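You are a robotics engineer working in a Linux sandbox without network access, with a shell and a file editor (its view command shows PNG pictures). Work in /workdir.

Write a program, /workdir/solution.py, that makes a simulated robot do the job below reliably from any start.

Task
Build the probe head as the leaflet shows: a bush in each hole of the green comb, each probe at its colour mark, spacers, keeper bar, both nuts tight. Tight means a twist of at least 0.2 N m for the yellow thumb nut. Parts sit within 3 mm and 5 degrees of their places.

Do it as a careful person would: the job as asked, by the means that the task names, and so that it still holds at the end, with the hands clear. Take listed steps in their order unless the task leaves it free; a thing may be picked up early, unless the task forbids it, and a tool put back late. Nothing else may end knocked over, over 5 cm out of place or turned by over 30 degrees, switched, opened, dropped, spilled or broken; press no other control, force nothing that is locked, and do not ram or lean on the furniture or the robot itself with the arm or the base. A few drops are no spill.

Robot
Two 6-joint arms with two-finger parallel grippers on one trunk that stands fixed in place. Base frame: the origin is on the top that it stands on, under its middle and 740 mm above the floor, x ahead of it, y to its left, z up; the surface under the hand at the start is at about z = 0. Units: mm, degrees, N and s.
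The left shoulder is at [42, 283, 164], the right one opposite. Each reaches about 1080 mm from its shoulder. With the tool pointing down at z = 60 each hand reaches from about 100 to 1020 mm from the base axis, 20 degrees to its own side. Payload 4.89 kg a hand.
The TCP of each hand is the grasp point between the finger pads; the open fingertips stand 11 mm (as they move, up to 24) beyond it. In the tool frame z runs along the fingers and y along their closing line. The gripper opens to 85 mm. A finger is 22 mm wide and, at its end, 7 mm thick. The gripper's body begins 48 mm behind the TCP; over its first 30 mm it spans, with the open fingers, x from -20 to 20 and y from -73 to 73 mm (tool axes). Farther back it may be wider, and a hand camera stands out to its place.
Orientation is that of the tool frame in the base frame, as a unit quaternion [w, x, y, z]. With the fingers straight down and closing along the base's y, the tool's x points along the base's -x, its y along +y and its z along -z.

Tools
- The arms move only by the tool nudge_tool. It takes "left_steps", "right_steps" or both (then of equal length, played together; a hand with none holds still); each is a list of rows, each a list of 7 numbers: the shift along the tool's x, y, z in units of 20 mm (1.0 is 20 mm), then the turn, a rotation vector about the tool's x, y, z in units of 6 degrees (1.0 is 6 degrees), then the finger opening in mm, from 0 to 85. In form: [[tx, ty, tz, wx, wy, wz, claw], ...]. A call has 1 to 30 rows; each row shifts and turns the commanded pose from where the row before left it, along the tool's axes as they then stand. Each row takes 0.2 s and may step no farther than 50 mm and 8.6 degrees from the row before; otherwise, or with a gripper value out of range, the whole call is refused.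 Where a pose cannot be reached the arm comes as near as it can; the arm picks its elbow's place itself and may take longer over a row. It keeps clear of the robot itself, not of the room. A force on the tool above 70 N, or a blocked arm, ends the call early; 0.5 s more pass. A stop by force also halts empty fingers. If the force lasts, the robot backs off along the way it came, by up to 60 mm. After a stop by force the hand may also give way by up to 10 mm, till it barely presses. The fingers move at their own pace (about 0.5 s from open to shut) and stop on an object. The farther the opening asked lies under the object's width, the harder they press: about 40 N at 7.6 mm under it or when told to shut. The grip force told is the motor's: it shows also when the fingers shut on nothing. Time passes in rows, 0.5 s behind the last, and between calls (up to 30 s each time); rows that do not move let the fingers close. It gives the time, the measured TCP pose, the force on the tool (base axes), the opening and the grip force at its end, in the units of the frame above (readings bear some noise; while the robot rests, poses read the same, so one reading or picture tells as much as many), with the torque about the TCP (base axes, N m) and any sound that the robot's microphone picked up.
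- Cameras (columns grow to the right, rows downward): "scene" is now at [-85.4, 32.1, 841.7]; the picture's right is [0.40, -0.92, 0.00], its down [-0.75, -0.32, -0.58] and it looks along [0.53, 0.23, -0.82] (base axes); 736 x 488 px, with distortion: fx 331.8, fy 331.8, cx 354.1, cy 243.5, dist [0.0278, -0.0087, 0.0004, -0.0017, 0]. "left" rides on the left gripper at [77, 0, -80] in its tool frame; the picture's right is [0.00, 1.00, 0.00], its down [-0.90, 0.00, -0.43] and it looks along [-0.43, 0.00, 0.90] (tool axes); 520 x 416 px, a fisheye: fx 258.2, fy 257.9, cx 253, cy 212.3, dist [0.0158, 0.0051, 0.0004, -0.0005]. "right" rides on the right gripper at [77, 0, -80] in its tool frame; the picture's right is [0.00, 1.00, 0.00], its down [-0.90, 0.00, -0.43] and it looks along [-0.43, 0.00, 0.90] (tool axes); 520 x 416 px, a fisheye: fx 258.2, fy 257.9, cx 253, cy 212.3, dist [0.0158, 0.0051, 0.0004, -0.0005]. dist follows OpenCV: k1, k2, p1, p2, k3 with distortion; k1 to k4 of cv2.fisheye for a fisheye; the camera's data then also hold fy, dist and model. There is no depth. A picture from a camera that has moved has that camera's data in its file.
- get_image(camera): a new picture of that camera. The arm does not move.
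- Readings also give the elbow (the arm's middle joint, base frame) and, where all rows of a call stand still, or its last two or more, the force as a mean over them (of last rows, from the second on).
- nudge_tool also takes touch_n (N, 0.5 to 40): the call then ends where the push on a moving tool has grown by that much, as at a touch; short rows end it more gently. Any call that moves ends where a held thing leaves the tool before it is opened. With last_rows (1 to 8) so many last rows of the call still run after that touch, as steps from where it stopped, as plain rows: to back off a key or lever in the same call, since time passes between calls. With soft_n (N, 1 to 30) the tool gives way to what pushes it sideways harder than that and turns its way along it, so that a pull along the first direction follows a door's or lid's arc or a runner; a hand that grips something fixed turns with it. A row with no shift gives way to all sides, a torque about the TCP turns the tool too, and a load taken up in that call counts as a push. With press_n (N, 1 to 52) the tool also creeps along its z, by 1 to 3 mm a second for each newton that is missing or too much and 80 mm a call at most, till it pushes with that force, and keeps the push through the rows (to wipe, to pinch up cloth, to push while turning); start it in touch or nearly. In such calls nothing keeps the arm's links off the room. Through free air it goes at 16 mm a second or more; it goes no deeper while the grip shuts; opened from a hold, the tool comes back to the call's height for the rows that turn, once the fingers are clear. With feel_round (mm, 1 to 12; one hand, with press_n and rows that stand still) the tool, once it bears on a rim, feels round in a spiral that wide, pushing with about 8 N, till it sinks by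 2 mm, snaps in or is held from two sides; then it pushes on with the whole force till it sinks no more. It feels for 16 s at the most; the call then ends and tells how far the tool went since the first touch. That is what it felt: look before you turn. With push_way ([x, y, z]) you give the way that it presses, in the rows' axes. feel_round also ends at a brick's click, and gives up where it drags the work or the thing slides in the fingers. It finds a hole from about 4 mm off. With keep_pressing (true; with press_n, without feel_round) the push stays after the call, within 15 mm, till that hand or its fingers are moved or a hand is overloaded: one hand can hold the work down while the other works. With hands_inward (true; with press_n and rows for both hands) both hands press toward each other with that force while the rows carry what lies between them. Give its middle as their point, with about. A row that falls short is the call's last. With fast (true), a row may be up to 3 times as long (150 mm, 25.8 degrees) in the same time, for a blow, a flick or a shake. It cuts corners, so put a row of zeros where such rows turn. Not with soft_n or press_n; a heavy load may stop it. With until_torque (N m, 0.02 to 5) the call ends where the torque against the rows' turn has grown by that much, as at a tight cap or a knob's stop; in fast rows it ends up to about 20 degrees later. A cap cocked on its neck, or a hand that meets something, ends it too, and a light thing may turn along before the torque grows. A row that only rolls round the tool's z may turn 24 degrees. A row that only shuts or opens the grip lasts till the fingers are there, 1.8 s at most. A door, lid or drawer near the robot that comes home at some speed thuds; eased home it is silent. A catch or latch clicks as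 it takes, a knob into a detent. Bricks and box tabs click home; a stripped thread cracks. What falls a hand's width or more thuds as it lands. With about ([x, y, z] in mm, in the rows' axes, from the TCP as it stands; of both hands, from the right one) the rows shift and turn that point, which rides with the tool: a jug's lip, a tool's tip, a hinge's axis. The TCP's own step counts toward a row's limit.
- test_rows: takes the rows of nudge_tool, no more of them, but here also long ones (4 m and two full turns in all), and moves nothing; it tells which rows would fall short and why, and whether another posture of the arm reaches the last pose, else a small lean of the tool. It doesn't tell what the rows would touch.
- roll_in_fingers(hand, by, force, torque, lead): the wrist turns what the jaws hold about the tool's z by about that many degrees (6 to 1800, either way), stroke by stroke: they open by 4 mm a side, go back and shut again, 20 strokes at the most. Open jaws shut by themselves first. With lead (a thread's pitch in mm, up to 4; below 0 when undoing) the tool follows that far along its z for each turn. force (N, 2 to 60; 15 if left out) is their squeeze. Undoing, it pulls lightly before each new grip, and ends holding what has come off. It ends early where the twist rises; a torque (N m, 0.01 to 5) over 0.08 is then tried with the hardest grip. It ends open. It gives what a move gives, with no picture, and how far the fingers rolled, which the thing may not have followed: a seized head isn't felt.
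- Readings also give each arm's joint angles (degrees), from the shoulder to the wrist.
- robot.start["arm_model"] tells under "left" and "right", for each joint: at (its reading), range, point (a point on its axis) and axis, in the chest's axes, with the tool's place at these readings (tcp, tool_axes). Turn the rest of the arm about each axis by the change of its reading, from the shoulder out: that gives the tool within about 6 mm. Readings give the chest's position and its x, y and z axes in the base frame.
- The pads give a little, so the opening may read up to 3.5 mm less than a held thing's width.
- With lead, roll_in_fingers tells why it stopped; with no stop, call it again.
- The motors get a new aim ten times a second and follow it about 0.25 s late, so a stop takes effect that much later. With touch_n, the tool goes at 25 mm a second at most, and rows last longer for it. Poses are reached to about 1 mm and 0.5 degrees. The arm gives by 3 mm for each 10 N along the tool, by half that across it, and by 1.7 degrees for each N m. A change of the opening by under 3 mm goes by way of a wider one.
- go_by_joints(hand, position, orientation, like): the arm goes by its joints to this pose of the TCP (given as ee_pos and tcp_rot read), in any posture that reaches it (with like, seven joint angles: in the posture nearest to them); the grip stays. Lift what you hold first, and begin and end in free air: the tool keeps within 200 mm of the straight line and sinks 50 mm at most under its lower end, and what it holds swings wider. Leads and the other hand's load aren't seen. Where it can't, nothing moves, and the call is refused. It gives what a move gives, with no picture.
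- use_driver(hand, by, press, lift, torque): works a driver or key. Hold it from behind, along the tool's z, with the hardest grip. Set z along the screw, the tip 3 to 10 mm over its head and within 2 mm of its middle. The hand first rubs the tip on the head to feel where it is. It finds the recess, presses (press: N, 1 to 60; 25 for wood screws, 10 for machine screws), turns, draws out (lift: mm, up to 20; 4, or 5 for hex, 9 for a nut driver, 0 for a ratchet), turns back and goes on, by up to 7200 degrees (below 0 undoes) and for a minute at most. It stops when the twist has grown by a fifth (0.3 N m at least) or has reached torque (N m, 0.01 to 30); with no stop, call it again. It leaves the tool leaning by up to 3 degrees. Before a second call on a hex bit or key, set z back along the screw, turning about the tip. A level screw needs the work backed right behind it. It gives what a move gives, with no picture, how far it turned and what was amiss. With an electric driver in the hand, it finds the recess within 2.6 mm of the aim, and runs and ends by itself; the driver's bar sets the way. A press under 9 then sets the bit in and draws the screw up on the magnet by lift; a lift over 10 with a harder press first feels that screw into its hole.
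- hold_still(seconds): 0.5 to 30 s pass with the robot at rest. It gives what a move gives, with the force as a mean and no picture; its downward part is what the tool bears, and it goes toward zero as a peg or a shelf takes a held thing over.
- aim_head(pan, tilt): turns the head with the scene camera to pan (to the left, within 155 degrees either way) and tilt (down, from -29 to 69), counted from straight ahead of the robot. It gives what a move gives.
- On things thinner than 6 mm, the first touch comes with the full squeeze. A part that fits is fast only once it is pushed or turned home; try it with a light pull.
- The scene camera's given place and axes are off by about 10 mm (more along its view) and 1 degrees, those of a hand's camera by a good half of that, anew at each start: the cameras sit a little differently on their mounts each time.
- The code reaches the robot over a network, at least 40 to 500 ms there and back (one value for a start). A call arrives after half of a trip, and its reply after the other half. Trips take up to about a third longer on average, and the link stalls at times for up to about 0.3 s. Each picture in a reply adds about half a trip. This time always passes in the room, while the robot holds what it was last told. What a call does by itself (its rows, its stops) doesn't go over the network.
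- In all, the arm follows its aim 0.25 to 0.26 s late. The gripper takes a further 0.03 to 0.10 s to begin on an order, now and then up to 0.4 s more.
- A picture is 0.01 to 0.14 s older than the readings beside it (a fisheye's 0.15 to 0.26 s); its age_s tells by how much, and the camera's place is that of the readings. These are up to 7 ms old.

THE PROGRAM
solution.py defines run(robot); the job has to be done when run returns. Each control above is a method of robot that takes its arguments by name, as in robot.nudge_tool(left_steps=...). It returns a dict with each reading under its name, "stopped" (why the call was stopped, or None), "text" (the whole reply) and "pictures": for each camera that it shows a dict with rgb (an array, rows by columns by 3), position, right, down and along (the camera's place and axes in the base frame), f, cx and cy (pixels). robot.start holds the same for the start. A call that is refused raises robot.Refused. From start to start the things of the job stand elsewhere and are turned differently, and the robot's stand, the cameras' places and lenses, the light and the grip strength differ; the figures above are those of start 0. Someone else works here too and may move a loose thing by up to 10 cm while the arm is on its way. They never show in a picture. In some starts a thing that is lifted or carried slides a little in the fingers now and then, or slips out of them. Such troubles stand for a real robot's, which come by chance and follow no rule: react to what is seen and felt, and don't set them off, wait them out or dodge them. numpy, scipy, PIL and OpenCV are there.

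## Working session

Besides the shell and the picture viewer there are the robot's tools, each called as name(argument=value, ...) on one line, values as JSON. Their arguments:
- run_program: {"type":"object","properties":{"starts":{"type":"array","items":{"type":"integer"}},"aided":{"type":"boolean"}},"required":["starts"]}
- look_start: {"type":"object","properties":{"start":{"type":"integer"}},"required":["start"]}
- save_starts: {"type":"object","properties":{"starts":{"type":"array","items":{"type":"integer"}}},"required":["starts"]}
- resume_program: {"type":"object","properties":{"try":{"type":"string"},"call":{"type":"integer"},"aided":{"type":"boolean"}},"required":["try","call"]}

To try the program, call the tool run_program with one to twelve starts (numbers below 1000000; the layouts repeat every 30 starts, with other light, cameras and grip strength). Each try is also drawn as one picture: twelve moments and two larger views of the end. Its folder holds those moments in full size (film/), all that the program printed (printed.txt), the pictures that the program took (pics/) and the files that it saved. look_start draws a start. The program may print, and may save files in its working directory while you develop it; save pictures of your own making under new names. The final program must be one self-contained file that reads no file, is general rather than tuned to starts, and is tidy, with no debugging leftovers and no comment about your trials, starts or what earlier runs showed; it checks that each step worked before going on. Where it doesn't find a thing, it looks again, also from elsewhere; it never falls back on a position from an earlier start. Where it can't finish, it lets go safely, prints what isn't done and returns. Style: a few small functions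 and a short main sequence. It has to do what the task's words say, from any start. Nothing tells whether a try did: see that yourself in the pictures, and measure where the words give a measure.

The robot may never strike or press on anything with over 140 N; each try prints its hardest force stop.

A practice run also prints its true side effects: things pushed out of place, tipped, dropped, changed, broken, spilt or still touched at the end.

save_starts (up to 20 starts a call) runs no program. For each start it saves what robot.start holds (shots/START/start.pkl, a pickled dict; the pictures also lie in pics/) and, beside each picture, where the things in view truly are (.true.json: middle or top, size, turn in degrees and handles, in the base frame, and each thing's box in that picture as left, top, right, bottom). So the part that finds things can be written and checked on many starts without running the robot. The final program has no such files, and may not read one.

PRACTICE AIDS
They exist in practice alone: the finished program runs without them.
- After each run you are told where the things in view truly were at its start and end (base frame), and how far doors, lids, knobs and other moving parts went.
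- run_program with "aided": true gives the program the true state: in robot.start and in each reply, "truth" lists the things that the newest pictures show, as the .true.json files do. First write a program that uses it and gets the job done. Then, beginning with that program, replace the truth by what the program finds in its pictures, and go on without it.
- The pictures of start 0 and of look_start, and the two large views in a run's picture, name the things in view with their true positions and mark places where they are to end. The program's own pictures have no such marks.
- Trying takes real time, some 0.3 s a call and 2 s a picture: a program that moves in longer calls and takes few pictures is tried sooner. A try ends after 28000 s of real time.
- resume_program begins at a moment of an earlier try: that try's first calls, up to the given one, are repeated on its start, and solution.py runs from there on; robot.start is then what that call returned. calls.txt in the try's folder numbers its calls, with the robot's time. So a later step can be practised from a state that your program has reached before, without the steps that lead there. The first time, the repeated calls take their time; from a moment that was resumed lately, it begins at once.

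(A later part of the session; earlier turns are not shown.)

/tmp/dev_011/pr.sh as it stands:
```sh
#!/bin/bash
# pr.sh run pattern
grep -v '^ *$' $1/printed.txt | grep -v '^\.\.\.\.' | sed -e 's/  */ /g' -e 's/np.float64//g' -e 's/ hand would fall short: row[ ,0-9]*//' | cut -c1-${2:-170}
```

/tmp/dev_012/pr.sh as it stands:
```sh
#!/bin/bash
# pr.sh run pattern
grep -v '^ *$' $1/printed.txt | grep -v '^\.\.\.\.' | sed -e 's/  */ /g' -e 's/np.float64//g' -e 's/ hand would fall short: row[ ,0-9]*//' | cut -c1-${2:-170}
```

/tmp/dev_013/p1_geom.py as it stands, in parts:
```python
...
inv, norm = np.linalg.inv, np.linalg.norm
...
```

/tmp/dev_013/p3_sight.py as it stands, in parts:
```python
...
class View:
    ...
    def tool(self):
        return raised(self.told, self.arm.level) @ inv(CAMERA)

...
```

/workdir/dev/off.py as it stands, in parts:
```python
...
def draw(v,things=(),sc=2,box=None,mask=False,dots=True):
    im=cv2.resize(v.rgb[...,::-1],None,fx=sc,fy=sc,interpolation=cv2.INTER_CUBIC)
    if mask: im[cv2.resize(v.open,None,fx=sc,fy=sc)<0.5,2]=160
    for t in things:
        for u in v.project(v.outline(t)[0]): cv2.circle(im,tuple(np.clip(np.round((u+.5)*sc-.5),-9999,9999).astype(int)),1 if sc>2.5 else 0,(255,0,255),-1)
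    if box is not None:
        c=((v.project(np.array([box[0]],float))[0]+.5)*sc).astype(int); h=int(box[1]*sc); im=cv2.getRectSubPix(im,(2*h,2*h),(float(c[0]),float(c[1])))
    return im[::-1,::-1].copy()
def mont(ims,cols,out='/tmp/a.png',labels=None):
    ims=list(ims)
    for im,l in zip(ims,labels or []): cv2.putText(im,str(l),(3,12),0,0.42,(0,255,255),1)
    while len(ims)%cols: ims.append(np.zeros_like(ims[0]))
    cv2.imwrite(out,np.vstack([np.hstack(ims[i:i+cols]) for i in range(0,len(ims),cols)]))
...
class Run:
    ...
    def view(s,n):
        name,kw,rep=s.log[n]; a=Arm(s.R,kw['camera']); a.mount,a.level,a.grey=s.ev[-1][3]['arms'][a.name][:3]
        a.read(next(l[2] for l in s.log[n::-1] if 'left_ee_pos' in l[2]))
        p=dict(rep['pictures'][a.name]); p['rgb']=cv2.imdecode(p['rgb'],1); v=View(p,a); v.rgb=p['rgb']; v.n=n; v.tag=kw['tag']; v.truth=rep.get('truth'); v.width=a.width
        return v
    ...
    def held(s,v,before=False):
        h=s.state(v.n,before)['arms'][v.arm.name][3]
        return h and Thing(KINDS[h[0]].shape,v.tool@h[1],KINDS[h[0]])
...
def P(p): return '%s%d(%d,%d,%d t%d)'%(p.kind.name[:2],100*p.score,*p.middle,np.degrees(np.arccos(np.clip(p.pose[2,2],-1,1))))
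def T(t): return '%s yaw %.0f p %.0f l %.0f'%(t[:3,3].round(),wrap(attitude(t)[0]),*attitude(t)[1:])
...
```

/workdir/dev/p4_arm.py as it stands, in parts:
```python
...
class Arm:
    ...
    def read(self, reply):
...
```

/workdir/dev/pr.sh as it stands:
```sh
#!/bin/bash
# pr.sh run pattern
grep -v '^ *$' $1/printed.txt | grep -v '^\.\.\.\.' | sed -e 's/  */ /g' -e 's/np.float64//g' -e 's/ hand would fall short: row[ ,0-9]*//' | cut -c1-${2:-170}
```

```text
............................................................................................................................................................................................................................................................................................................................................................................................................................................................................................................................................................................................................................................................................................................................................................................................................................................................................................................................................................................................................................................................................................................................................................................................................................................................................................................................................................................................................................................................................................................................................................................................................................................................................................................................................................................................................................................................................................................................................................................

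start 39: the program ran to its end; ended at 2594 s after 1100 calls; force stops 0; side effects: none; picture: runs/014_start39/film.png
truly, at the start (base frame, mm): green probe comb middle [208.0, 220.0, 49.0], turned 44.0 degrees; insulating bush middle [368.0, 575.0, 29.0], turned -90.0 degrees; red contact probe middle [368.0, -5.0, 50.0], turned -90.0 degrees; insulating bush middle [367.0, 454.0, 29.0], turned -19.0 degrees; black contact probe middle [428.0, -5.0, 50.0], turned -90.0 degrees; insulating bush middle [413.0, 358.0, 19.0], turned 101.0 degrees; red contact probe middle [368.0, -65.0, 50.0], turned -90.0 degrees; insulating bush middle [481.0, 597.0, 19.0], turned 98.0 degrees; black contact probe middle [428.0, -65.0, 50.0], turned -90.0 degrees; insulating bush middle [473.0, 513.0, 19.0], turned 69.0 degrees; red contact probe middle [368.0, -125.0, 50.0], turned -90.0 degrees; insulating bush middle [471.0, 425.0, 19.0], turned 175.0 degrees; black contact probe middle [428.0, -125.0, 50.0], turned -90.0 degrees; keeper bar middle [298.0, 555.0, 22.0], turned -90.0 degrees; steel spacer middle [246.0, -4.0, 8.0], turned -88.0 degrees; steel spacer middle [324.0, -96.0, 20.0], turned -65.0 degrees
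truly, at the end (base frame, mm): green probe comb middle [238.0, 202.0, 49.0], turned 44.0 degrees; keeper bar middle [238.0, 202.0, 84.0], turned -136.0 degrees; yellow thumb nut middle [146.0, 114.0, 96.0], turned -81.0 degrees; yellow thumb nut middle [330.0, 291.0, 96.0], turned -130.0 degrees; teal t-shirt middle [330.0, -478.0, 48.0], its own corners (two of the hem, then the upper outer ends) [[339.0, -572.0, 7.0], [312.0, -468.0, 6.0], [460.0, -559.0, 16.0], [271.0, -547.0, 5.0]], the middle of its top edge [363.0, -368.0, 9.0], 12% lying open; laundry bin middle [353.0, -470.0, 45.0], turned 0.0 degrees; probe kit board middle [358.0, -105.0, 27.0], turned -90.0 degrees
ll_ z 117.1 [ 0.2  0.6 -0.2] fingers rolled: 370.0 | strokes: 3
   #874 2091s ['screw_down'] roll_ z 117.6 [-0.7 -0.5 -0.5] fingers rolled: 399.0 | strokes: 3
   #875 2137s ['screw_down'] roll_ z 117.1 [-0.6 -0.3 -0.9] fingers rolled: 543.0 | strokes: 5
#875 2137s screw_down ('[330.2 290.3 117.4] yaw 86 p 0.9 l -0.0', [-128]) 
#884 2152s inspect None 
#893 2164s survey  (9 cpu)
#931 2231s survey  (21 cpu)
#980 2313s survey  (26 cpu)
#1014 2390s survey  (26 cpu)
#1059 2474s survey  (28 cpu)
#1097 2557s survey  (28 cpu)
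Not done: no nut is in sight. Still to be fitted: nut.
#1100 2594s cpu 356
............................................................................................................................................................................................................................................................................................................................................................................................................................................................................................................................................................................................................................................................................................................................................................................................................................................................................................................................................................................................................................................................................................................................................................................................................................................................................................................................................................................................................................................................................................................................................................................................................................................................................................................................................................................................................................................................................................................................................................................

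start 41: the program ran to its end; ended at 1323 s after 635 calls; force stops 0; side effects: none; picture: runs/014_start41/film.png
truly, at the start (base frame, mm): green probe comb middle [261.0, 188.0, 49.0], turned -12.0 degrees; insulating bush middle [361.0, 568.0, 29.0], turned -92.0 degrees; red contact probe middle [368.0, -5.0, 50.0], turned -90.0 degrees; insulating bush middle [359.0, 508.0, 29.0], turned -92.0 degrees; black contact probe middle [428.0, -5.0, 50.0], turned -90.0 degrees; insulating bush middle [344.0, 413.0, 28.0], turned -87.0 degrees; red contact probe middle [368.0, -65.0, 50.0], turned -90.0 degrees; insulating bush middle [421.0, 566.0, 29.0], turned -92.0 degrees; black contact probe middle [428.0, -65.0, 50.0], turned -90.0 degrees; insulating bush middle [419.0, 506.0, 29.0], turned -92.0 degrees; red contact probe middle [368.0, -125.0, 50.0], turned -90.0 degrees; insulating bush middle [409.0, 372.0, 10.0], turned 175.0 degrees; black contact probe middle [428.0, -125.0, 50.0], turned -90.0 degrees; keeper bar middle [291.0, 550.0, 22.0], turned -92.0 degrees; steel spacer middle [175.0, -20.0, 12.0], turned 15.0 degrees; steel spacer middle [330.0, -103.0, 20.0], turned 70.0 degrees
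truly, at the end (base frame, mm): green probe comb middle [274.0, 147.0, 49.0], turned -11.0 degrees; red contact probe middle [256.0, 151.0, 62.0], turned -134.0 degrees; black contact probe middle [292.0, 144.0, 62.0], turned -139.0 degrees; insulating bush middle [327.0, 136.0, 47.0], turned -165.0 degrees; red contact probe middle [327.0, 136.0, 62.0], turned -129.0 degrees; black contact probe middle [362.0, 129.0, 62.0], turned -110.0 degrees; red contact probe middle [186.0, 165.0, 62.0], turned -125.0 degrees; insulating bush middle [362.0, 130.0, 47.0], turned 53.0 degrees; black contact probe middle [220.0, 157.0, 62.0], turned -138.0 degrees; keeper bar middle [274.0, 147.0, 84.0], turned 169.0 degrees; steel spacer middle [400.0, 122.0, 68.0], turned 179.0 degrees; yellow thumb nut middle [148.0, 172.0, 96.0], turned 122.0 degrees; yellow thumb nut middle [399.0, 122.0, 96.0], turned -63.0 degrees; teal t-shirt middle [330.0, -478.0, 48.0], its own corners (two of the hem, then the upper outer ends) [[339.0, -572.0, 7.0], [312.0, -468.0, 6.0], [460.0, -559.0, 16.0], [271.0, -547.0, 5.0]], the middle of its top edge [363.0, -368.0, 9.0], 12% lying open; laundry bin middle [353.0, -470.0, 45.0], turned 0.0 degrees; probe kit board middle [358.0, -105.0, 27.0], turned -90.0 degrees
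wn ('[391.5 122.6 134.7] yaw -1 p 12.5 l -2.9', [-128]) 
#626 1204s inspect nut [398.6 123.3  93.5] t0 s0.72 
#626 1204s screw_again (128, np.float64(5.462670621941115))
   #630 1270s ['screw_down'] roll_ z 120.9 [0.6 0.3 0.5] fingers rolled: 1050.0 | strokes: 7
   #631 1316s ['screw_down'] roll_ z 118.9 [-0.5 -0.8  0.1] fingers rolled: 505.0 | strokes: 5 | stopped: the twist at the wrist rose to the torque asked for
#631 1316s screw_down ('[399.5 122.  118.5] yaw -40 p 0.8 l -0.3', [-128, 128]) 
#633 1318s inspect nut [398.9 122.4  87.6] t0 s0.71 
The probe head is built.
#635 1323s cpu 116
.........................................................................................................................................................................................................................................................................................................................................................................................................................................................................................................................................................................................................................................................................................................................................................................................................................................................................................................................................................................................................................................................................................................................................................................................................................................................................................................................................................................................................................................................................................................................................................................................................................................................................................................................................................................................................................................................................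...................................................................................................

start 42: the program ran to its end; ended at 1553 s after 778 calls; force stops 0; side effects: none; picture: runs/014_start42/film.png
truly, at the start (base frame, mm): green probe comb middle [274.0, 176.0, 49.0], turned 173.0 degrees; insulating bush middle [364.0, 515.0, 27.0], turned -124.0 degrees; red contact probe middle [368.0, -105.0, 50.0], turned -90.0 degrees; insulating bush middle [368.0, 415.0, 29.0], turned -90.0 degrees; black contact probe middle [428.0, -105.0, 50.0], turned -90.0 degrees; insulating bush middle [343.0, 315.0, 27.0], turned 162.0 degrees; red contact probe middle [368.0, -165.0, 50.0], turned -90.0 degrees; insulating bush middle [436.0, 517.0, 27.0], turned -119.0 degrees; black contact probe middle [428.0, -165.0, 50.0], turned -90.0 degrees; insulating bush middle [428.0, 415.0, 29.0], turned -90.0 degrees; red contact probe middle [368.0, -225.0, 50.0], turned -90.0 degrees; insulating bush middle [455.0, 295.0, 19.0], turned -31.0 degrees; black contact probe middle [428.0, -225.0, 50.0], turned -90.0 degrees; keeper bar middle [298.0, 455.0, 22.0], turned -90.0 degrees; steel spacer middle [294.0, -42.0, 8.0], turned -6.0 degrees; steel spacer middle [281.0, -191.0, 20.0], turned 0.0 degrees
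truly, at the end (base frame, mm): green probe comb middle [270.0, 152.0, 49.0], turned 173.0 degrees; keeper bar middle [271.0, 152.0, 84.0], turned 173.0 degrees; steel spacer middle [398.0, 138.0, 68.0], turned -28.0 degrees; yellow thumb nut middle [143.0, 168.0, 96.0], turned -12.0 degrees; yellow thumb nut middle [397.0, 137.0, 96.0], turned -133.0 degrees; teal t-shirt middle [331.0, -578.0, 48.0], its own corners (two of the hem, then the upper outer ends) [[339.0, -672.0, 7.0], [312.0, -567.0, 6.0], [460.0, -658.0, 16.0], [271.0, -647.0, 5.0]], the middle of its top edge [363.0, -468.0, 9.0], 12% lying open; laundry bin middle [353.0, -570.0, 45.0], turned 0.0 degrees; probe kit board middle [358.0, -205.0, 27.0], turned -90.0 degrees; probe head leaflet middle [589.0, -106.0, 133.0], turned -89.0 degrees
 again, or is held from two sides; the commanded pose is now the measured one
   #771 1449s ['screw_down'] roll_ z 120.9 [0.  1.1 0.9] fingers rolled: 970.0 | strokes: 6
   #772 1508s ['screw_down'] roll_ z 117.9 [ 0.9 -0.2  0.1] fingers rolled: 900.0 | strokes: 6
   #773 1543s ['screw_down'] roll_ z 115.8 [-0.5  0.3  0.4] fingers rolled: 324.0 | strokes: 4 | stopped: the twist at the wrist rose to the torque asked for
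#773 1543s screw_down ('[142.3 167.6 115.7] yaw 9 p 0.2 l -0.2', [-128, 128]) 
#776 1546s inspect nut [143.1 167.6  86.8] t0 s0.71 
The probe head is built.
#778 1553s cpu 131
............................................................................................................................................................................................................................................................................................................................................................................................................................................................................................................................................................................................................................................................................................................................................................................................................................................................................................................................................................................................................................................................................................................................................................................................................................................................................................................................................................................................................................................................................................................................................................................................................................................................................................................................................................................................................................................................................................................................................................................

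start 45: the program ran to its end; ended at 1014 s after 640 calls; force stops 0; side effects: none; picture: runs/014_start45/film.png
truly, at the start (base frame, mm): green probe comb middle [314.0, 265.0, 49.0], turned -120.0 degrees; insulating bush middle [361.0, 633.0, 29.0], turned -87.0 degrees; red contact probe middle [368.0, 45.0, 50.0], turned -90.0 degrees; insulating bush middle [364.0, 573.0, 29.0], turned -87.0 degrees; black contact probe middle [428.0, 45.0, 50.0], turned -90.0 degrees; insulating bush middle [406.0, 482.0, 29.0], turned -128.0 degrees; red contact probe middle [368.0, -15.0, 50.0], turned -90.0 degrees; insulating bush middle [421.0, 636.0, 29.0], turned -87.0 degrees; black contact probe middle [428.0, -15.0, 50.0], turned -90.0 degrees; insulating bush middle [463.0, 579.0, 19.0], turned -156.0 degrees; red contact probe middle [368.0, -75.0, 50.0], turned -90.0 degrees; insulating bush middle [472.0, 425.0, 19.0], turned 26.0 degrees; black contact probe middle [428.0, -75.0, 50.0], turned -90.0 degrees; keeper bar middle [292.0, 609.0, 22.0], turned -87.0 degrees; steel spacer middle [278.0, 65.0, 20.0], turned -138.0 degrees; steel spacer middle [320.0, 15.0, 20.0], turned 135.0 degrees
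truly, at the end (base frame, mm): green probe comb middle [314.0, 265.0, 49.0], turned -120.0 degrees; insulating bush middle [322.0, 280.0, 47.0], turned -98.0 degrees; red contact probe middle [322.0, 279.0, 62.0], turned -74.0 degrees; insulating bush middle [359.0, 343.0, 47.0], turned -86.0 degrees; black contact probe middle [341.0, 312.0, 62.0], turned -74.0 degrees; insulating bush middle [287.0, 219.0, 47.0], turned -97.0 degrees; red contact probe middle [287.0, 219.0, 62.0], turned -81.0 degrees; insulating bush middle [341.0, 312.0, 47.0], turned -78.0 degrees; black contact probe middle [267.0, 177.0, 84.0], turned -57.0 degrees; insulating bush middle [267.0, 187.0, 47.0], turned -98.0 degrees; red contact probe middle [359.0, 343.0, 62.0], turned -57.0 degrees; insulating bush middle [304.0, 250.0, 47.0], turned 60.0 degrees; black contact probe middle [304.0, 250.0, 62.0], turned -53.0 degrees; keeper bar middle [292.0, 609.0, 22.0], turned -87.0 degrees; steel spacer middle [278.0, 65.0, 20.0], turned -138.0 degrees; steel spacer middle [320.0, 15.0, 20.0], turned 135.0 degrees
3  0.2  1.5] stopped in row 4 (right hand): TOUCH
   #365 548s ['insert'] nudge z 117.6 [ 1.  -0.8  5.1] the right tool went since the first touch: [0.1, -5.3, -5.0]
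   #366 549s ['insert'] nudge z 116.8 [ 0.  -1.7  0.4] stopped in row 2 (right hand): TOUCH
#376 562s inspect None 
#388 572s survey  (12 cpu)
#433 619s survey  (29 cpu)
#470 688s survey  (35 cpu)
#519 763s survey  (36 cpu)
#555 832s survey  (33 cpu)
#601 906s survey  (33 cpu)
#637 976s survey  (33 cpu)
Not done: no black probe is in sight. Still to be fitted: black probe, spacer, spacer, keeper bar, nut, nut.
#640 1014s cpu 264
............................................................................................................................................................................................................................................................................................................................................................................................................................................................................................................................................................................................................................................................................................................................................................................................................................................................................................................................................................................................................................................................................................................................................................................................................................................................................................................................................................................................................................................................................................................................................................................................................................................................................................................................................................................................................................................................................................................................................................................

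start 46: the program ran to its end; ended at 1283 s after 653 calls; force stops 0; side effects: none; picture: runs/014_start46/film.png
truly, at the start (base frame, mm): green probe comb middle [258.0, 252.0, 49.0], turned 138.0 degrees; insulating bush middle [368.0, 625.0, 29.0], turned -90.0 degrees; red contact probe middle [368.0, 45.0, 50.0], turned -90.0 degrees; insulating bush middle [368.0, 565.0, 29.0], turned -90.0 degrees; black contact probe middle [428.0, 45.0, 50.0], turned -90.0 degrees; insulating bush middle [397.0, 356.0, 10.0], turned 140.0 degrees; red contact probe middle [368.0, -15.0, 50.0], turned -90.0 degrees; insulating bush middle [470.0, 644.0, 19.0], turned -53.0 degrees; black contact probe middle [428.0, -15.0, 50.0], turned -90.0 degrees; insulating bush middle [466.0, 571.0, 19.0], turned -83.0 degrees; red contact probe middle [368.0, -75.0, 50.0], turned -90.0 degrees; insulating bush middle [493.0, 480.0, 19.0], turned 32.0 degrees; black contact probe middle [428.0, -75.0, 50.0], turned -90.0 degrees; keeper bar middle [298.0, 605.0, 22.0], turned -90.0 degrees; steel spacer middle [296.0, 73.0, 20.0], turned 32.0 degrees; steel spacer middle [169.0, 24.0, 12.0], turned 122.0 degrees
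truly, at the end (base frame, mm): green probe comb middle [317.0, 191.0, 49.0], turned 179.0 degrees; insulating bush middle [372.0, 188.0, 47.0], turned -159.0 degrees; red contact probe middle [407.0, 188.0, 62.0], turned -138.0 degrees; insulating bush middle [408.0, 188.0, 47.0], turned -138.0 degrees; black contact probe middle [299.0, 190.0, 62.0], turned -123.0 degrees; insulating bush middle [228.0, 194.0, 47.0], turned -172.0 degrees; red contact probe middle [264.0, 192.0, 62.0], turned -133.0 degrees; insulating bush middle [299.0, 190.0, 47.0], turned -69.0 degrees; black contact probe middle [372.0, 188.0, 62.0], turned -133.0 degrees; insulating bush middle [264.0, 191.0, 47.0], turned -69.0 degrees; red contact probe middle [335.0, 191.0, 62.0], turned -115.0 degrees; insulating bush middle [335.0, 191.0, 47.0], turned 9.0 degrees; black contact probe middle [228.0, 194.0, 62.0], turned -115.0 degrees; keeper bar middle [317.0, 191.0, 84.0], turned 178.0 degrees; steel spacer middle [446.0, 187.0, 68.0], turned -26.0 degrees; yellow thumb nut middle [190.0, 194.0, 96.0], turned -132.0 degrees
n, or is held from two sides; the commanded pose is now the measured one
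   #646 1192s ['screw_down'] roll_ z 120.7 [-0.7 -0.1  0.4] fingers rolled: 1160.0 | strokes: 7
   #647 1252s ['screw_down'] roll_ z 117.6 [-0.6  0.4 -0.9] fingers rolled: 900.0 | strokes: 6
   #648 1275s ['screw_down'] roll_ z 117.4 [ 0.3 -0.1 -0.1] fingers rolled: 124.0 | strokes: 3 | stopped: the twist at the wrist rose to the torque asked for
#648 1275s screw_down ('[189.6 194.1 117.3] yaw 24 p 0.0 l -0.4', [-128, 128]) 
#651 1278s inspect nut [190.8 193.7  86.1] t0 s0.67 
The probe head is built.
#653 1283s cpu 115
..................................................................................................................................................................................................................................................................................................................................................................................................................................................................................................................................................................................................................................................................................................................................................................................................................................................................................................................................................................................................................................................................................................................................................................................................................................................................................................................................................................................................................................................................................................................................................................................................................................................................................................................................................................................................................................................................................................................................................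..........................

start 48: the program ran to its end; ended at 1235 s after 595 calls; force stops 0; side effects: none; picture: runs/014_start48/film.png
truly, at the start (base frame, mm): green probe comb middle [317.0, 76.0, 49.0], turned -152.0 degrees; insulating bush middle [368.0, 475.0, 29.0], turned -90.0 degrees; red contact probe middle [368.0, -105.0, 50.0], turned -90.0 degrees; insulating bush middle [368.0, 415.0, 29.0], turned -90.0 degrees; black contact probe middle [428.0, -105.0, 50.0], turned -90.0 degrees; insulating bush middle [368.0, 355.0, 29.0], turned -90.0 degrees; red contact probe middle [368.0, -165.0, 50.0], turned -90.0 degrees; insulating bush middle [428.0, 475.0, 29.0], turned -90.0 degrees; black contact probe middle [428.0, -165.0, 50.0], turned -90.0 degrees; insulating bush middle [477.0, 419.0, 19.0], turned 125.0 degrees; red contact probe middle [368.0, -225.0, 50.0], turned -90.0 degrees; insulating bush middle [393.0, 310.0, 27.0], turned 68.0 degrees; black contact probe middle [428.0, -225.0, 50.0], turned -90.0 degrees; keeper bar middle [298.0, 455.0, 22.0], turned -90.0 degrees; steel spacer middle [237.0, -119.0, 8.0], turned -98.0 degrees; steel spacer middle [298.0, -165.0, 20.0], turned -90.0 degrees
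truly, at the end (base frame, mm): green probe comb middle [317.0, 74.0, 49.0], turned -152.0 degrees; insulating bush middle [301.0, 66.0, 47.0], turned -110.0 degrees; red contact probe middle [269.0, 48.0, 62.0], turned -90.0 degrees; insulating bush middle [396.0, 116.0, 47.0], turned -86.0 degrees; black contact probe middle [238.0, 32.0, 62.0], turned -86.0 degrees; insulating bush middle [364.0, 99.0, 47.0], turned -74.0 degrees; red contact probe middle [396.0, 116.0, 62.0], turned -88.0 degrees; insulating bush middle [332.0, 82.0, 47.0], turned -85.0 degrees; black contact probe middle [364.0, 99.0, 62.0], turned -86.0 degrees; insulating bush middle [238.0, 32.0, 47.0], turned 140.0 degrees; red contact probe middle [332.0, 83.0, 62.0], turned -75.0 degrees; insulating bush middle [269.0, 48.0, 47.0], turned 7.0 degrees; black contact probe middle [302.0, 66.0, 62.0], turned -72.0 degrees; keeper bar middle [316.0, 74.0, 84.0], turned -152.0 degrees; steel spacer middle [204.0, 13.0, 68.0], turned -40.0 degrees; steel spacer middle [430.0, 134.0, 68.0], turned -85.0 degrees
in, or is held from two sides; the commanded pose is now the measured one
   #588 1127s ['screw_down'] roll_ z 121.4 [ 0.2  0.1 -0.3] fingers rolled: 1020.0 | strokes: 7
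   #589 1198s ['screw_down'] roll_ z 117.0 [-0.3 -0.5 -0.1] fingers rolled: 1080.0 | strokes: 7
   #590 1227s ['screw_down'] roll_ z 117.0 [-0.4 -0.2 -0.2] fingers rolled: 99.0 | strokes: 4 | stopped: the twist at the wrist rose to the torque asked for
#590 1227s screw_down ('[204.2  13.8 117. ] yaw 45 p 0.1 l -0.3', [-128, 128]) 
#593 1230s inspect nut [204.   13.9  86.9] t0 s0.66 
The probe head is built.
#595 1235s cpu 92
............................................................................................................................................................................................................................................................................................................................................................................................................................................................................................................................................................................................................................................................................................................................................................................................................................................................................................................................................................................................................................................................................................................................................................................................................................................................................................................................................................................................................................................................................................................................................................................................................................................................................................................................................................................................................................................................................................................................................................................

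start 49: the program ran to its end; ended at 1271 s after 642 calls; force stops 0; side effects: none; picture: runs/014_start49/film.png
truly, at the start (base frame, mm): green probe comb middle [198.0, 168.0, 49.0], turned -145.0 degrees; insulating bush middle [367.0, 563.0, 27.0], turned -176.0 degrees; red contact probe middle [368.0, -55.0, 50.0], turned -90.0 degrees; insulating bush middle [368.0, 465.0, 29.0], turned -90.0 degrees; black contact probe middle [428.0, -55.0, 50.0], turned -90.0 degrees; insulating bush middle [356.0, 335.0, 19.0], turned 82.0 degrees; red contact probe middle [368.0, -115.0, 50.0], turned -90.0 degrees; insulating bush middle [489.0, 550.0, 19.0], turned 152.0 degrees; black contact probe middle [428.0, -115.0, 50.0], turned -90.0 degrees; insulating bush middle [462.0, 461.0, 29.0], turned -60.0 degrees; red contact probe middle [368.0, -175.0, 50.0], turned -90.0 degrees; insulating bush middle [472.0, 343.0, 13.0], turned 48.0 degrees; black contact probe middle [428.0, -175.0, 50.0], turned -90.0 degrees; keeper bar middle [298.0, 505.0, 22.0], turned -90.0 degrees; steel spacer middle [222.0, -79.0, 12.0], turned 47.0 degrees; steel spacer middle [317.0, -106.0, 20.0], turned 35.0 degrees
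truly, at the end (base frame, mm): green probe comb middle [198.0, 169.0, 49.0], turned -146.0 degrees; red contact probe middle [153.0, 138.0, 62.0], turned -72.0 degrees; black contact probe middle [183.0, 159.0, 62.0], turned -98.0 degrees; red contact probe middle [212.0, 179.0, 62.0], turned -82.0 degrees; black contact probe middle [243.0, 200.0, 62.0], turned -75.0 degrees; black contact probe middle [124.0, 119.0, 62.0], turned 110.0 degrees; keeper bar middle [199.0, 169.0, 84.0], turned -146.0 degrees; yellow thumb nut middle [304.0, 241.0, 96.0], turned 154.0 degrees; yellow thumb nut middle [92.0, 97.0, 96.0], turned 37.0 degrees; teal t-shirt middle [330.0, -528.0, 48.0], its own corners (two of the hem, then the upper outer ends) [[339.0, -622.0, 7.0], [312.0, -518.0, 6.0], [460.0, -609.0, 16.0], [271.0, -597.0, 5.0]], the middle of its top edge [363.0, -418.0, 9.0], 12% lying open; laundry bin middle [353.0, -520.0, 45.0], turned 0.0 degrees; probe kit board middle [358.0, -155.0, 27.0], turned -90.0 degrees; probe head leaflet middle [583.0, -66.0, 133.0], turned -92.0 degrees
in, or is held from two sides; the commanded pose is now the measured one
   #634 1162s ['screw_down'] roll_ z 122.7 [ 0.3 -0.1 -0.5] fingers rolled: 970.0 | strokes: 6
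   #635 1221s ['screw_down'] roll_ z 120.3 [-0.8  0.3 -0.1] fingers rolled: 900.0 | strokes: 6
   #636 1255s ['screw_down'] roll_ z 118.9 [ 0.1 -0.1 -0.4] fingers rolled: 299.0 | strokes: 4 | stopped: the twist at the wrist rose to the torque asked for
#636 1255s screw_down ('[ 91.4  97.  119.3] yaw -120 p -0.1 l -0.4', [-128, 128]) 
#639 1258s inspect nut [91.5 96.2 87.6] t0 s0.72 
The probe head is built.
#642 1271s cpu 117
............................................................................................................................................................................................................................................................................................................................................................................................................................................................................................................................................................................................................................................................................................................................................................................................................................................................................................................................................................................................................................................................................................................................................................................................................................................................................................................................................................................................................................................................................................................................................................................................................................................................................................................................................................................................................................................................................................................................................................................
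```

```bash
cd /workdir; dev/pr.sh runs/014_start39 230 | grep -v "test \[" | awk '/=========== nut/{p=1} p' | head -70
```

```text
#529 963s add =========== nut -128
Trying again: the right hand cannot get at the nut.
#540 995s inspect None 
#552 1011s survey nu78(147,-204) nu54(279,-267) (9 cpu)
Trying again: the left hand cannot get at the nut.
#595 1071s inspect None 
#608 1091s survey nu54(279,-267) nu78(147,-204) (14 cpu)
#612 1112s pick ('right', 'nut [ 147.4 -204.2 -0. ] t0 s0.79', '[ 151.8 -201.9 32.3] yaw 28 p -20.0 l 0.0')
#615 1138s look_closely d [ 0.5 0.1 -0. ] s0.71 
#618 1143s look_closely d [ 0. 0.2 -0.1] s0.74 
#621 1148s pick ('held [-6.3 -0. 32.3] r [ 0. -20. 0.] s0.00', 26.9) 
#621 1148s put_down (1, array([150., -20., 0.]), (1.0))
#624 1152s look_at_held held [-7.3 -0.4 31.9] r [ -0. -26. 0.] s0.67 
 #626 1162s ['put_down'] nudge z 32.3 [ 0.6 -1.2 0.7] stopped in row 3 (right hand): TOUCH
#630 1165s pick ('right', 'nut [150. -20. 0.] t0 s0.90', '[150. -20. 30.] yaw 63 p 0.0 l 0.0')
#633 1170s look_closely d [ 1.4 -0.8 -0.2] s0.73 
#636 1174s look_closely d [ 0. 0.3 -0.2] s0.80 
#639 1180s pick ('held [-0. 0. 29.8] r [ 0. -0.3 0. ] s0.00', 26.6) 
#642 1184s look_at_held held [-0. -0.1 30. ] r [ 0. -0.3 0. ] s0.56 
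#644 1189s look_at_held held [-0. -0.3 30.1] r [ 0. -0.3 0. ] s0.52 
#646 1191s look_at_held held [-0. -0.3 30.1] r [ 0. -0.3 0. ] s0.52 
#647 1193s aim ('[145.7 115.5 132.4] yaw 44 p -0.2 l 0.1', '[238.5 203.1 -0. ] t0 s0.46') 
 #648 1195s ['insert'] nudge z 124.8 [-0.4 -1.1 0.6] stopped in row 7 (right hand): TOUCH
 #649 1199s ['insert'] nudge z 124.6 [ 0.3 -0.6 0.6] the right tool went since the first touch: [-0.1, 0.0, -0.1] | stopped in row 5 (right hand): it sank and bears again, or is held from two sides; the commanded pose is now the m
 #650 1259s ['screw_down'] roll_ z 120.4 [0.1 0.1 0.6] fingers rolled: 1030.0 | strokes: 7
 #651 1321s ['screw_down'] roll_ z 117.5 [0.2 0.5 0.8] fingers rolled: 900.0 | strokes: 6
 #652 1354s ['screw_down'] roll_ z 116.9 [ 0.1 -0.6 -0.8] fingers rolled: 240.0 | strokes: 4 | stopped: the twist at the wrist rose to the torque asked for
#652 1354s screw_down ('[145.9 113.5 117.2] yaw 80 p -0.6 l 0.7', [-128]) 
#655 1358s inspect nut [145.9 114.5 86.9] t0 s0.62 
#655 1358s add =========== nut 128
Trying again: the right hand cannot get at the nut.
#663 1373s inspect None 
#675 1389s survey nu54(279,-267) (9 cpu)
Trying again: the left hand cannot get at the nut.
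#685 1423s inspect None 
#698 1441s survey nu54(279,-267) (12 cpu)
#702 1460s pick ('right', 'nut [ 279.9 -267.3 -0.2] t0 s0.55', '[ 280.5 -270.7 31.4] yaw -80 p -10.0 l 0.0')
#705 1467s look_closely d [-1. 1. -0.1] s0.47 
#708 1472s look_closely d [-0.2 -0.2 -0. ] s0.45 
#711 1477s pick ('held [-2.2 -0. 31.2] r [ 0. -9.9 0. ] s0.00', 25.0) 
#711 1477s put_down (1, array([170., -20., 0.]), (1.0))
#714 1484s look_at_held held [-6.6 -0. 28.9] r [ 0. -21.9 -0. ] s0.31 
 #716 1494s ['put_down'] nudge z 29.5 [-0.4 0.1 -0.3] stopped in row 5 (right hand): TOUCH
#722 1503s pick ('left', 'nut [170. -20. 0.] t0 s0.90', '[170. -20. 30.] yaw -53 p 0.0 l 0.0')
#726 1518s look_closely d [ 2.1 -3.9 -0.1] s0.34 
#729 1523s look_closely d [ 0.3 -0.1 0.1] s0.36 
#732 1528s pick ('held [ 1.3 0. 29.4] r [ 0. -0. 0.] s0.00', 26.7) 
#735 1534s look_at_held held [ 1.3 -0.2 29. ] r [ 0. -0. 0.] s0.22 
#737 1539s look_at_held held [ 1.3 -0.4 29.3] r [ 0. -0. 0.] s0.23 
#738 1541s aim ('[330.4 292.1 132.6] yaw 44 p 0.1 l -0.0', '[238.1 202.8 -0. ] t0 s0.54') 
 #739 1544s ['insert'] nudge z 125.7 [ 0.3 -0.3 0.3] stopped in row 6 (left hand): TOUCH
 #740 1551s ['insert'] nudge z 124.3 [-0.8 1.3 1.6] the left tool went since the first touch: [2.0, 1.2, -0.9] | stopped in row 5 (left hand): it sank and bears again, or is held from two sides; the commanded pose is now the measu
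 #741 1571s ['screw_down'] roll_ z 121.6 [-0.3 -0.5 0.2] fingers rolled: 190.0 | strokes: 2 | stopped: the grip shut on nothing
 #742 1574s ['screw_down'] roll_ z 121.6 [0.9 0. 0.2] fingers rolled: 0.0 | strokes: 0 | stopped: the jaws are shut, and hold nothing
 #743 1576s ['screw_down'] roll_ z 121.6 [0.5 0.2 0.6] fingers rolled: 0.0 | strokes: 0 | stopped: the jaws are shut, and hold nothing
 #744 1579s ['screw_down'] roll_ z 121.6 [-0.5 0.7 -0.2] fingers rolled: 0.0 | strokes: 0 | stopped: the jaws are shut, and hold nothing
#744 1579s screw_down ('[331.8 291.1 122.8] yaw 34 p -0.0 l 0.4', [-128]) 
#754 1595s inspect None 
#766 1611s survey (8 cpu)
#814 1688s survey nu51(395,314) (29 cpu)
#816 1688s pick ('right', 'nut [395.4 314.5 -0.6] t0 s0.52', '[395.4 314.5 29.4] yaw 53 p 0.0 l 0.0')
#819 1723s look_closely d [-0.6 -0.9 -0.2] s0.44 
#821 1726s look_closely d [ 0.1 -0.1 -0.5] s0.38 
#824 1732s pick ('held [ 0.3 -0. 30.5] r [0. 0.3 0. ] s0.00', 25.1) 
#827 1735s look_at_held held [ 1.2 -0.6 29.5] r [-0. 12.3 -0. ] s0.42 
#829 1740s look_at_held held [ 1.2 -0.7 29.5] r [-0. 12.3 -0. ] s0.35 
#831 1742s look_at_held held [ 1.2 -0.6 29.5] r [-0. 12.3 -0. ] s0.35 
#832 1744s aim ('[325.8 287.7 132. ] yaw 44 p 12.5 l 0.3', '[238.5 202. -0. ] t0 s0.50') 
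 #833 1746s ['insert'] nudge z 126.4 [0.6 0.2 0. ] stopped in row 6 (right hand): TOUCH
 #834 1752s ['insert'] nudge z 117.9 [0.1 0. 0.8] the right tool went since the first touch: [-0.6, -1.7, -8.6] | stopped in row 5 (right hand): it sank and bears again, or is held from two sides; the commanded pose is now the mea
```

```bash
cd /workdir; dev/pr.sh runs/014_start45 230 | grep -v "test \[" | awk '/=========== black/{n++} n>=3' | head -40; echo; dev/pr.sh runs/014_start41 230 | grep -v "test \[" | awk '/=========== nut/{n++} n>=2' | head -40
```

```text
#335 496s add =========== black probe 90
#337 496s pick ('right', 'black probe [427.1 -12.8 10.3] t0 s0.56', '[427.1 -12.8 80.3] yaw 39 p 0.0 l 0.0')
#340 500s look_closely d [-0.1 -0. -0.2] s0.58 
#343 503s look_closely d [ 0.2 0.2 -0.5] s0.65 
#346 507s pick ('held [-0.4 -0. 69.1] r [0. 0.1 0. ] s0.00', 16.8) 
#349 511s look_at_held held [-0.4 0.1 69. ] r [-0. 0.1 0. ] s0.17 
#351 515s look_at_held held [ 4.9 0.4 68.7] r [-0. 6.1 0. ] s0.30 
#354 517s look_at_held held [ 5.6 0.3 69.3] r [-0. 6.1 0. ] s0.29 
#356 520s look_at_held held [10.9 0.3 68.4] r [-0. 12.1 -0. ] s0.28 
#358 521s look_at_held held [15.7 0.6 66.6] r [ 0. 18.1 0. ] s0.35 
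#361 523s look_at_held held [15.7 0.8 66.7] r [ 0. 18.1 0. ] s0.23 
#362 527s aim ('[265.4 181.4 139.4] yaw 60 p 18.4 l 0.2', '[312.2 265.4 0. ] t0 s0.66') 
 #364 530s ['insert'] nudge z 123.0 [-0.3 0.2 1.5] stopped in row 4 (right hand): TOUCH
 #365 548s ['insert'] nudge z 117.6 [ 1. -0.8 5.1] the right tool went since the first touch: [0.1, -5.3, -5.0]
 #366 549s ['insert'] nudge z 116.8 [ 0. -1.7 0.4] stopped in row 2 (right hand): TOUCH
#376 562s inspect None 
#388 572s survey (12 cpu)
#433 619s survey (29 cpu)
#470 688s survey (35 cpu)
#519 763s survey (36 cpu)
#555 832s survey (33 cpu)
#601 906s survey (33 cpu)
#637 976s survey (33 cpu)
Not done: no black probe is in sight. Still to be fitted: black probe, spacer, spacer, keeper bar, nut, nut.
#640 1014s cpu 264

#588 1085s add =========== nut 128
#590 1085s pick ('right', 'nut [ 267.9 -266.3 0.9] t0 s0.68', '[ 267.9 -266.3 30.9] yaw -105 p 0.0 l 0.0')
#593 1091s look_closely d [ 0.5 0.3 -0.2] s0.70 
#596 1095s look_closely d [-0.1 -0.7 -0.2] s0.69 
#599 1099s pick ('held [ 0.9 -0. 30.4] r [ 0. -0.1 0. ] s0.00', 25.3) 
#602 1105s look_at_held held [ 2.2 0.2 30.1] r [ 0. 11.9 -0. ] s0.60 
#605 1108s look_at_held held [ 2.2 0.1 30.3] r [ 0. 11.9 -0. ] s0.60 
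#607 1111s look_at_held held [ 2.2 0.1 30.2] r [ 0. 11.9 -0. ] s0.50 
#609 1113s look_at_held held [ 2.2 0.1 30.2] r [ 0. 11.9 -0. ] s0.50 
#610 1114s aim ('[392.4 121.1 132.6] yaw -12 p 12.0 l -0.2', '[271.1 147.5 -0. ] t0 s0.51') 
 #611 1117s ['insert'] nudge z 125.6 [-0.2 -0.1 0.3] stopped in row 7 (right hand): TOUCH
 #612 1120s ['insert'] nudge z 125.5 [ 0.3 0.9 -0.4] the right tool went since the first touch: [-0.2, -0.1, -0.1] | stopped in row 5 (right hand): it sank and bears again, or is held from two sides; the commanded pose is now the 
 #613 1181s ['screw_down'] roll_ z 135.1 [0. 0.3 0.8] fingers rolled: 581.0 | strokes: 7 | stopped: the grip shut on nothing
 #614 1183s ['screw_down'] roll_ z 135.1 [-0.2 0.8 0.2] fingers rolled: 0.0 | strokes: 0 | stopped: the jaws are shut, and hold nothing
 #615 1186s ['screw_down'] roll_ z 135.1 [-0.4 0.1 -0.2] fingers rolled: 0.0 | strokes: 0 | stopped: the jaws are shut, and hold nothing
 #616 1188s ['screw_down'] roll_ z 135.1 [-0.1 0. 0.2] fingers rolled: 0.0 | strokes: 0 | stopped: the jaws are shut, and hold nothing
#616 1188s screw_down ('[391.5 122.6 134.7] yaw -1 p 12.5 l -2.9', [-128]) 
#626 1204s inspect nut [398.6 123.3 93.5] t0 s0.72 
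#626 1204s screw_again (128, (5.462670621941115))
 #630 1270s ['screw_down'] roll_ z 120.9 [0.6 0.3 0.5] fingers rolled: 1050.0 | strokes: 7
 #631 1316s ['screw_down'] roll_ z 118.9 [-0.5 -0.8 0.1] fingers rolled: 505.0 | strokes: 5 | stopped: the twist at the wrist rose to the torque asked for
#631 1316s screw_down ('[399.5 122. 118.5] yaw -40 p 0.8 l -0.3', [-128, 128]) 
#633 1318s inspect nut [398.9 122.4 87.6] t0 s0.71 
The probe head is built.
#635 1323s cpu 116
```

```bash
cd /workdir; export OMP_NUM_THREADS=1; cat > /tmp/t17.py <<'E'
exec(open('/workdir/dev/off.py').read())
run=sys.argv[1]; ns=list(map(int,sys.argv[2].split(','))); word=sys.argv[3]; half=int(sys.argv[4]) if len(sys.argv)>4 else 70
r=Run(run); ims=[]; L=[]
for n in ns:
    v=r.view(n); h=r.held(v); c=h.middle if h else (v.tool@(0,0,20,1))[:3]
    tr=[t for t in v.truth if word in t['name'] and norm(np.array(t['centre'])-c)<40]
    print(n,T(v.tool),h and P(h),[(t['centre'],t['yaw'],t['tilt']) for t in tr])
    ims+= [draw(v,[],3,(c,half)),draw(v,[h] if h else [],3,(c,half))]; L+=[n,n]
mont(ims,4,labels=L)
E
rm -f /tmp/a.png; python /tmp/t17.py 014_start45 349,351,354,356,358,361 "black contact" 65
```

```text
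349 [266. 187. 187.] yaw 60 p 0 l -0 bl0(266,187,168 t0) [([266.0, 187.0, 157.0], -69.0, 0)]
351 [266. 189. 139.] yaw 60 p 0 l -0 bl0(265,189,121 t6) [([266.0, 188.0, 110.0], -70.0, 0)]
354 [267. 186. 186.] yaw 60 p 6 l -0 bl0(268,187,167 t0) [([269.0, 188.0, 157.0], -69.0, 6)]
356 [266. 188. 139.] yaw 60 p 7 l 0 bl0(267,189,121 t5) [([268.0, 190.0, 110.0], -69.0, 6)]
358 [265. 185. 140.] yaw 59 p 12 l -0 bl0(266,188,122 t6) [([268.0, 189.0, 111.0], -70.0, 11)]
361 [264. 183. 185.] yaw 60 p 18 l -0 bl0(266,188,167 t0) [([269.0, 191.0, 157.0], -68.0, 18)]
```

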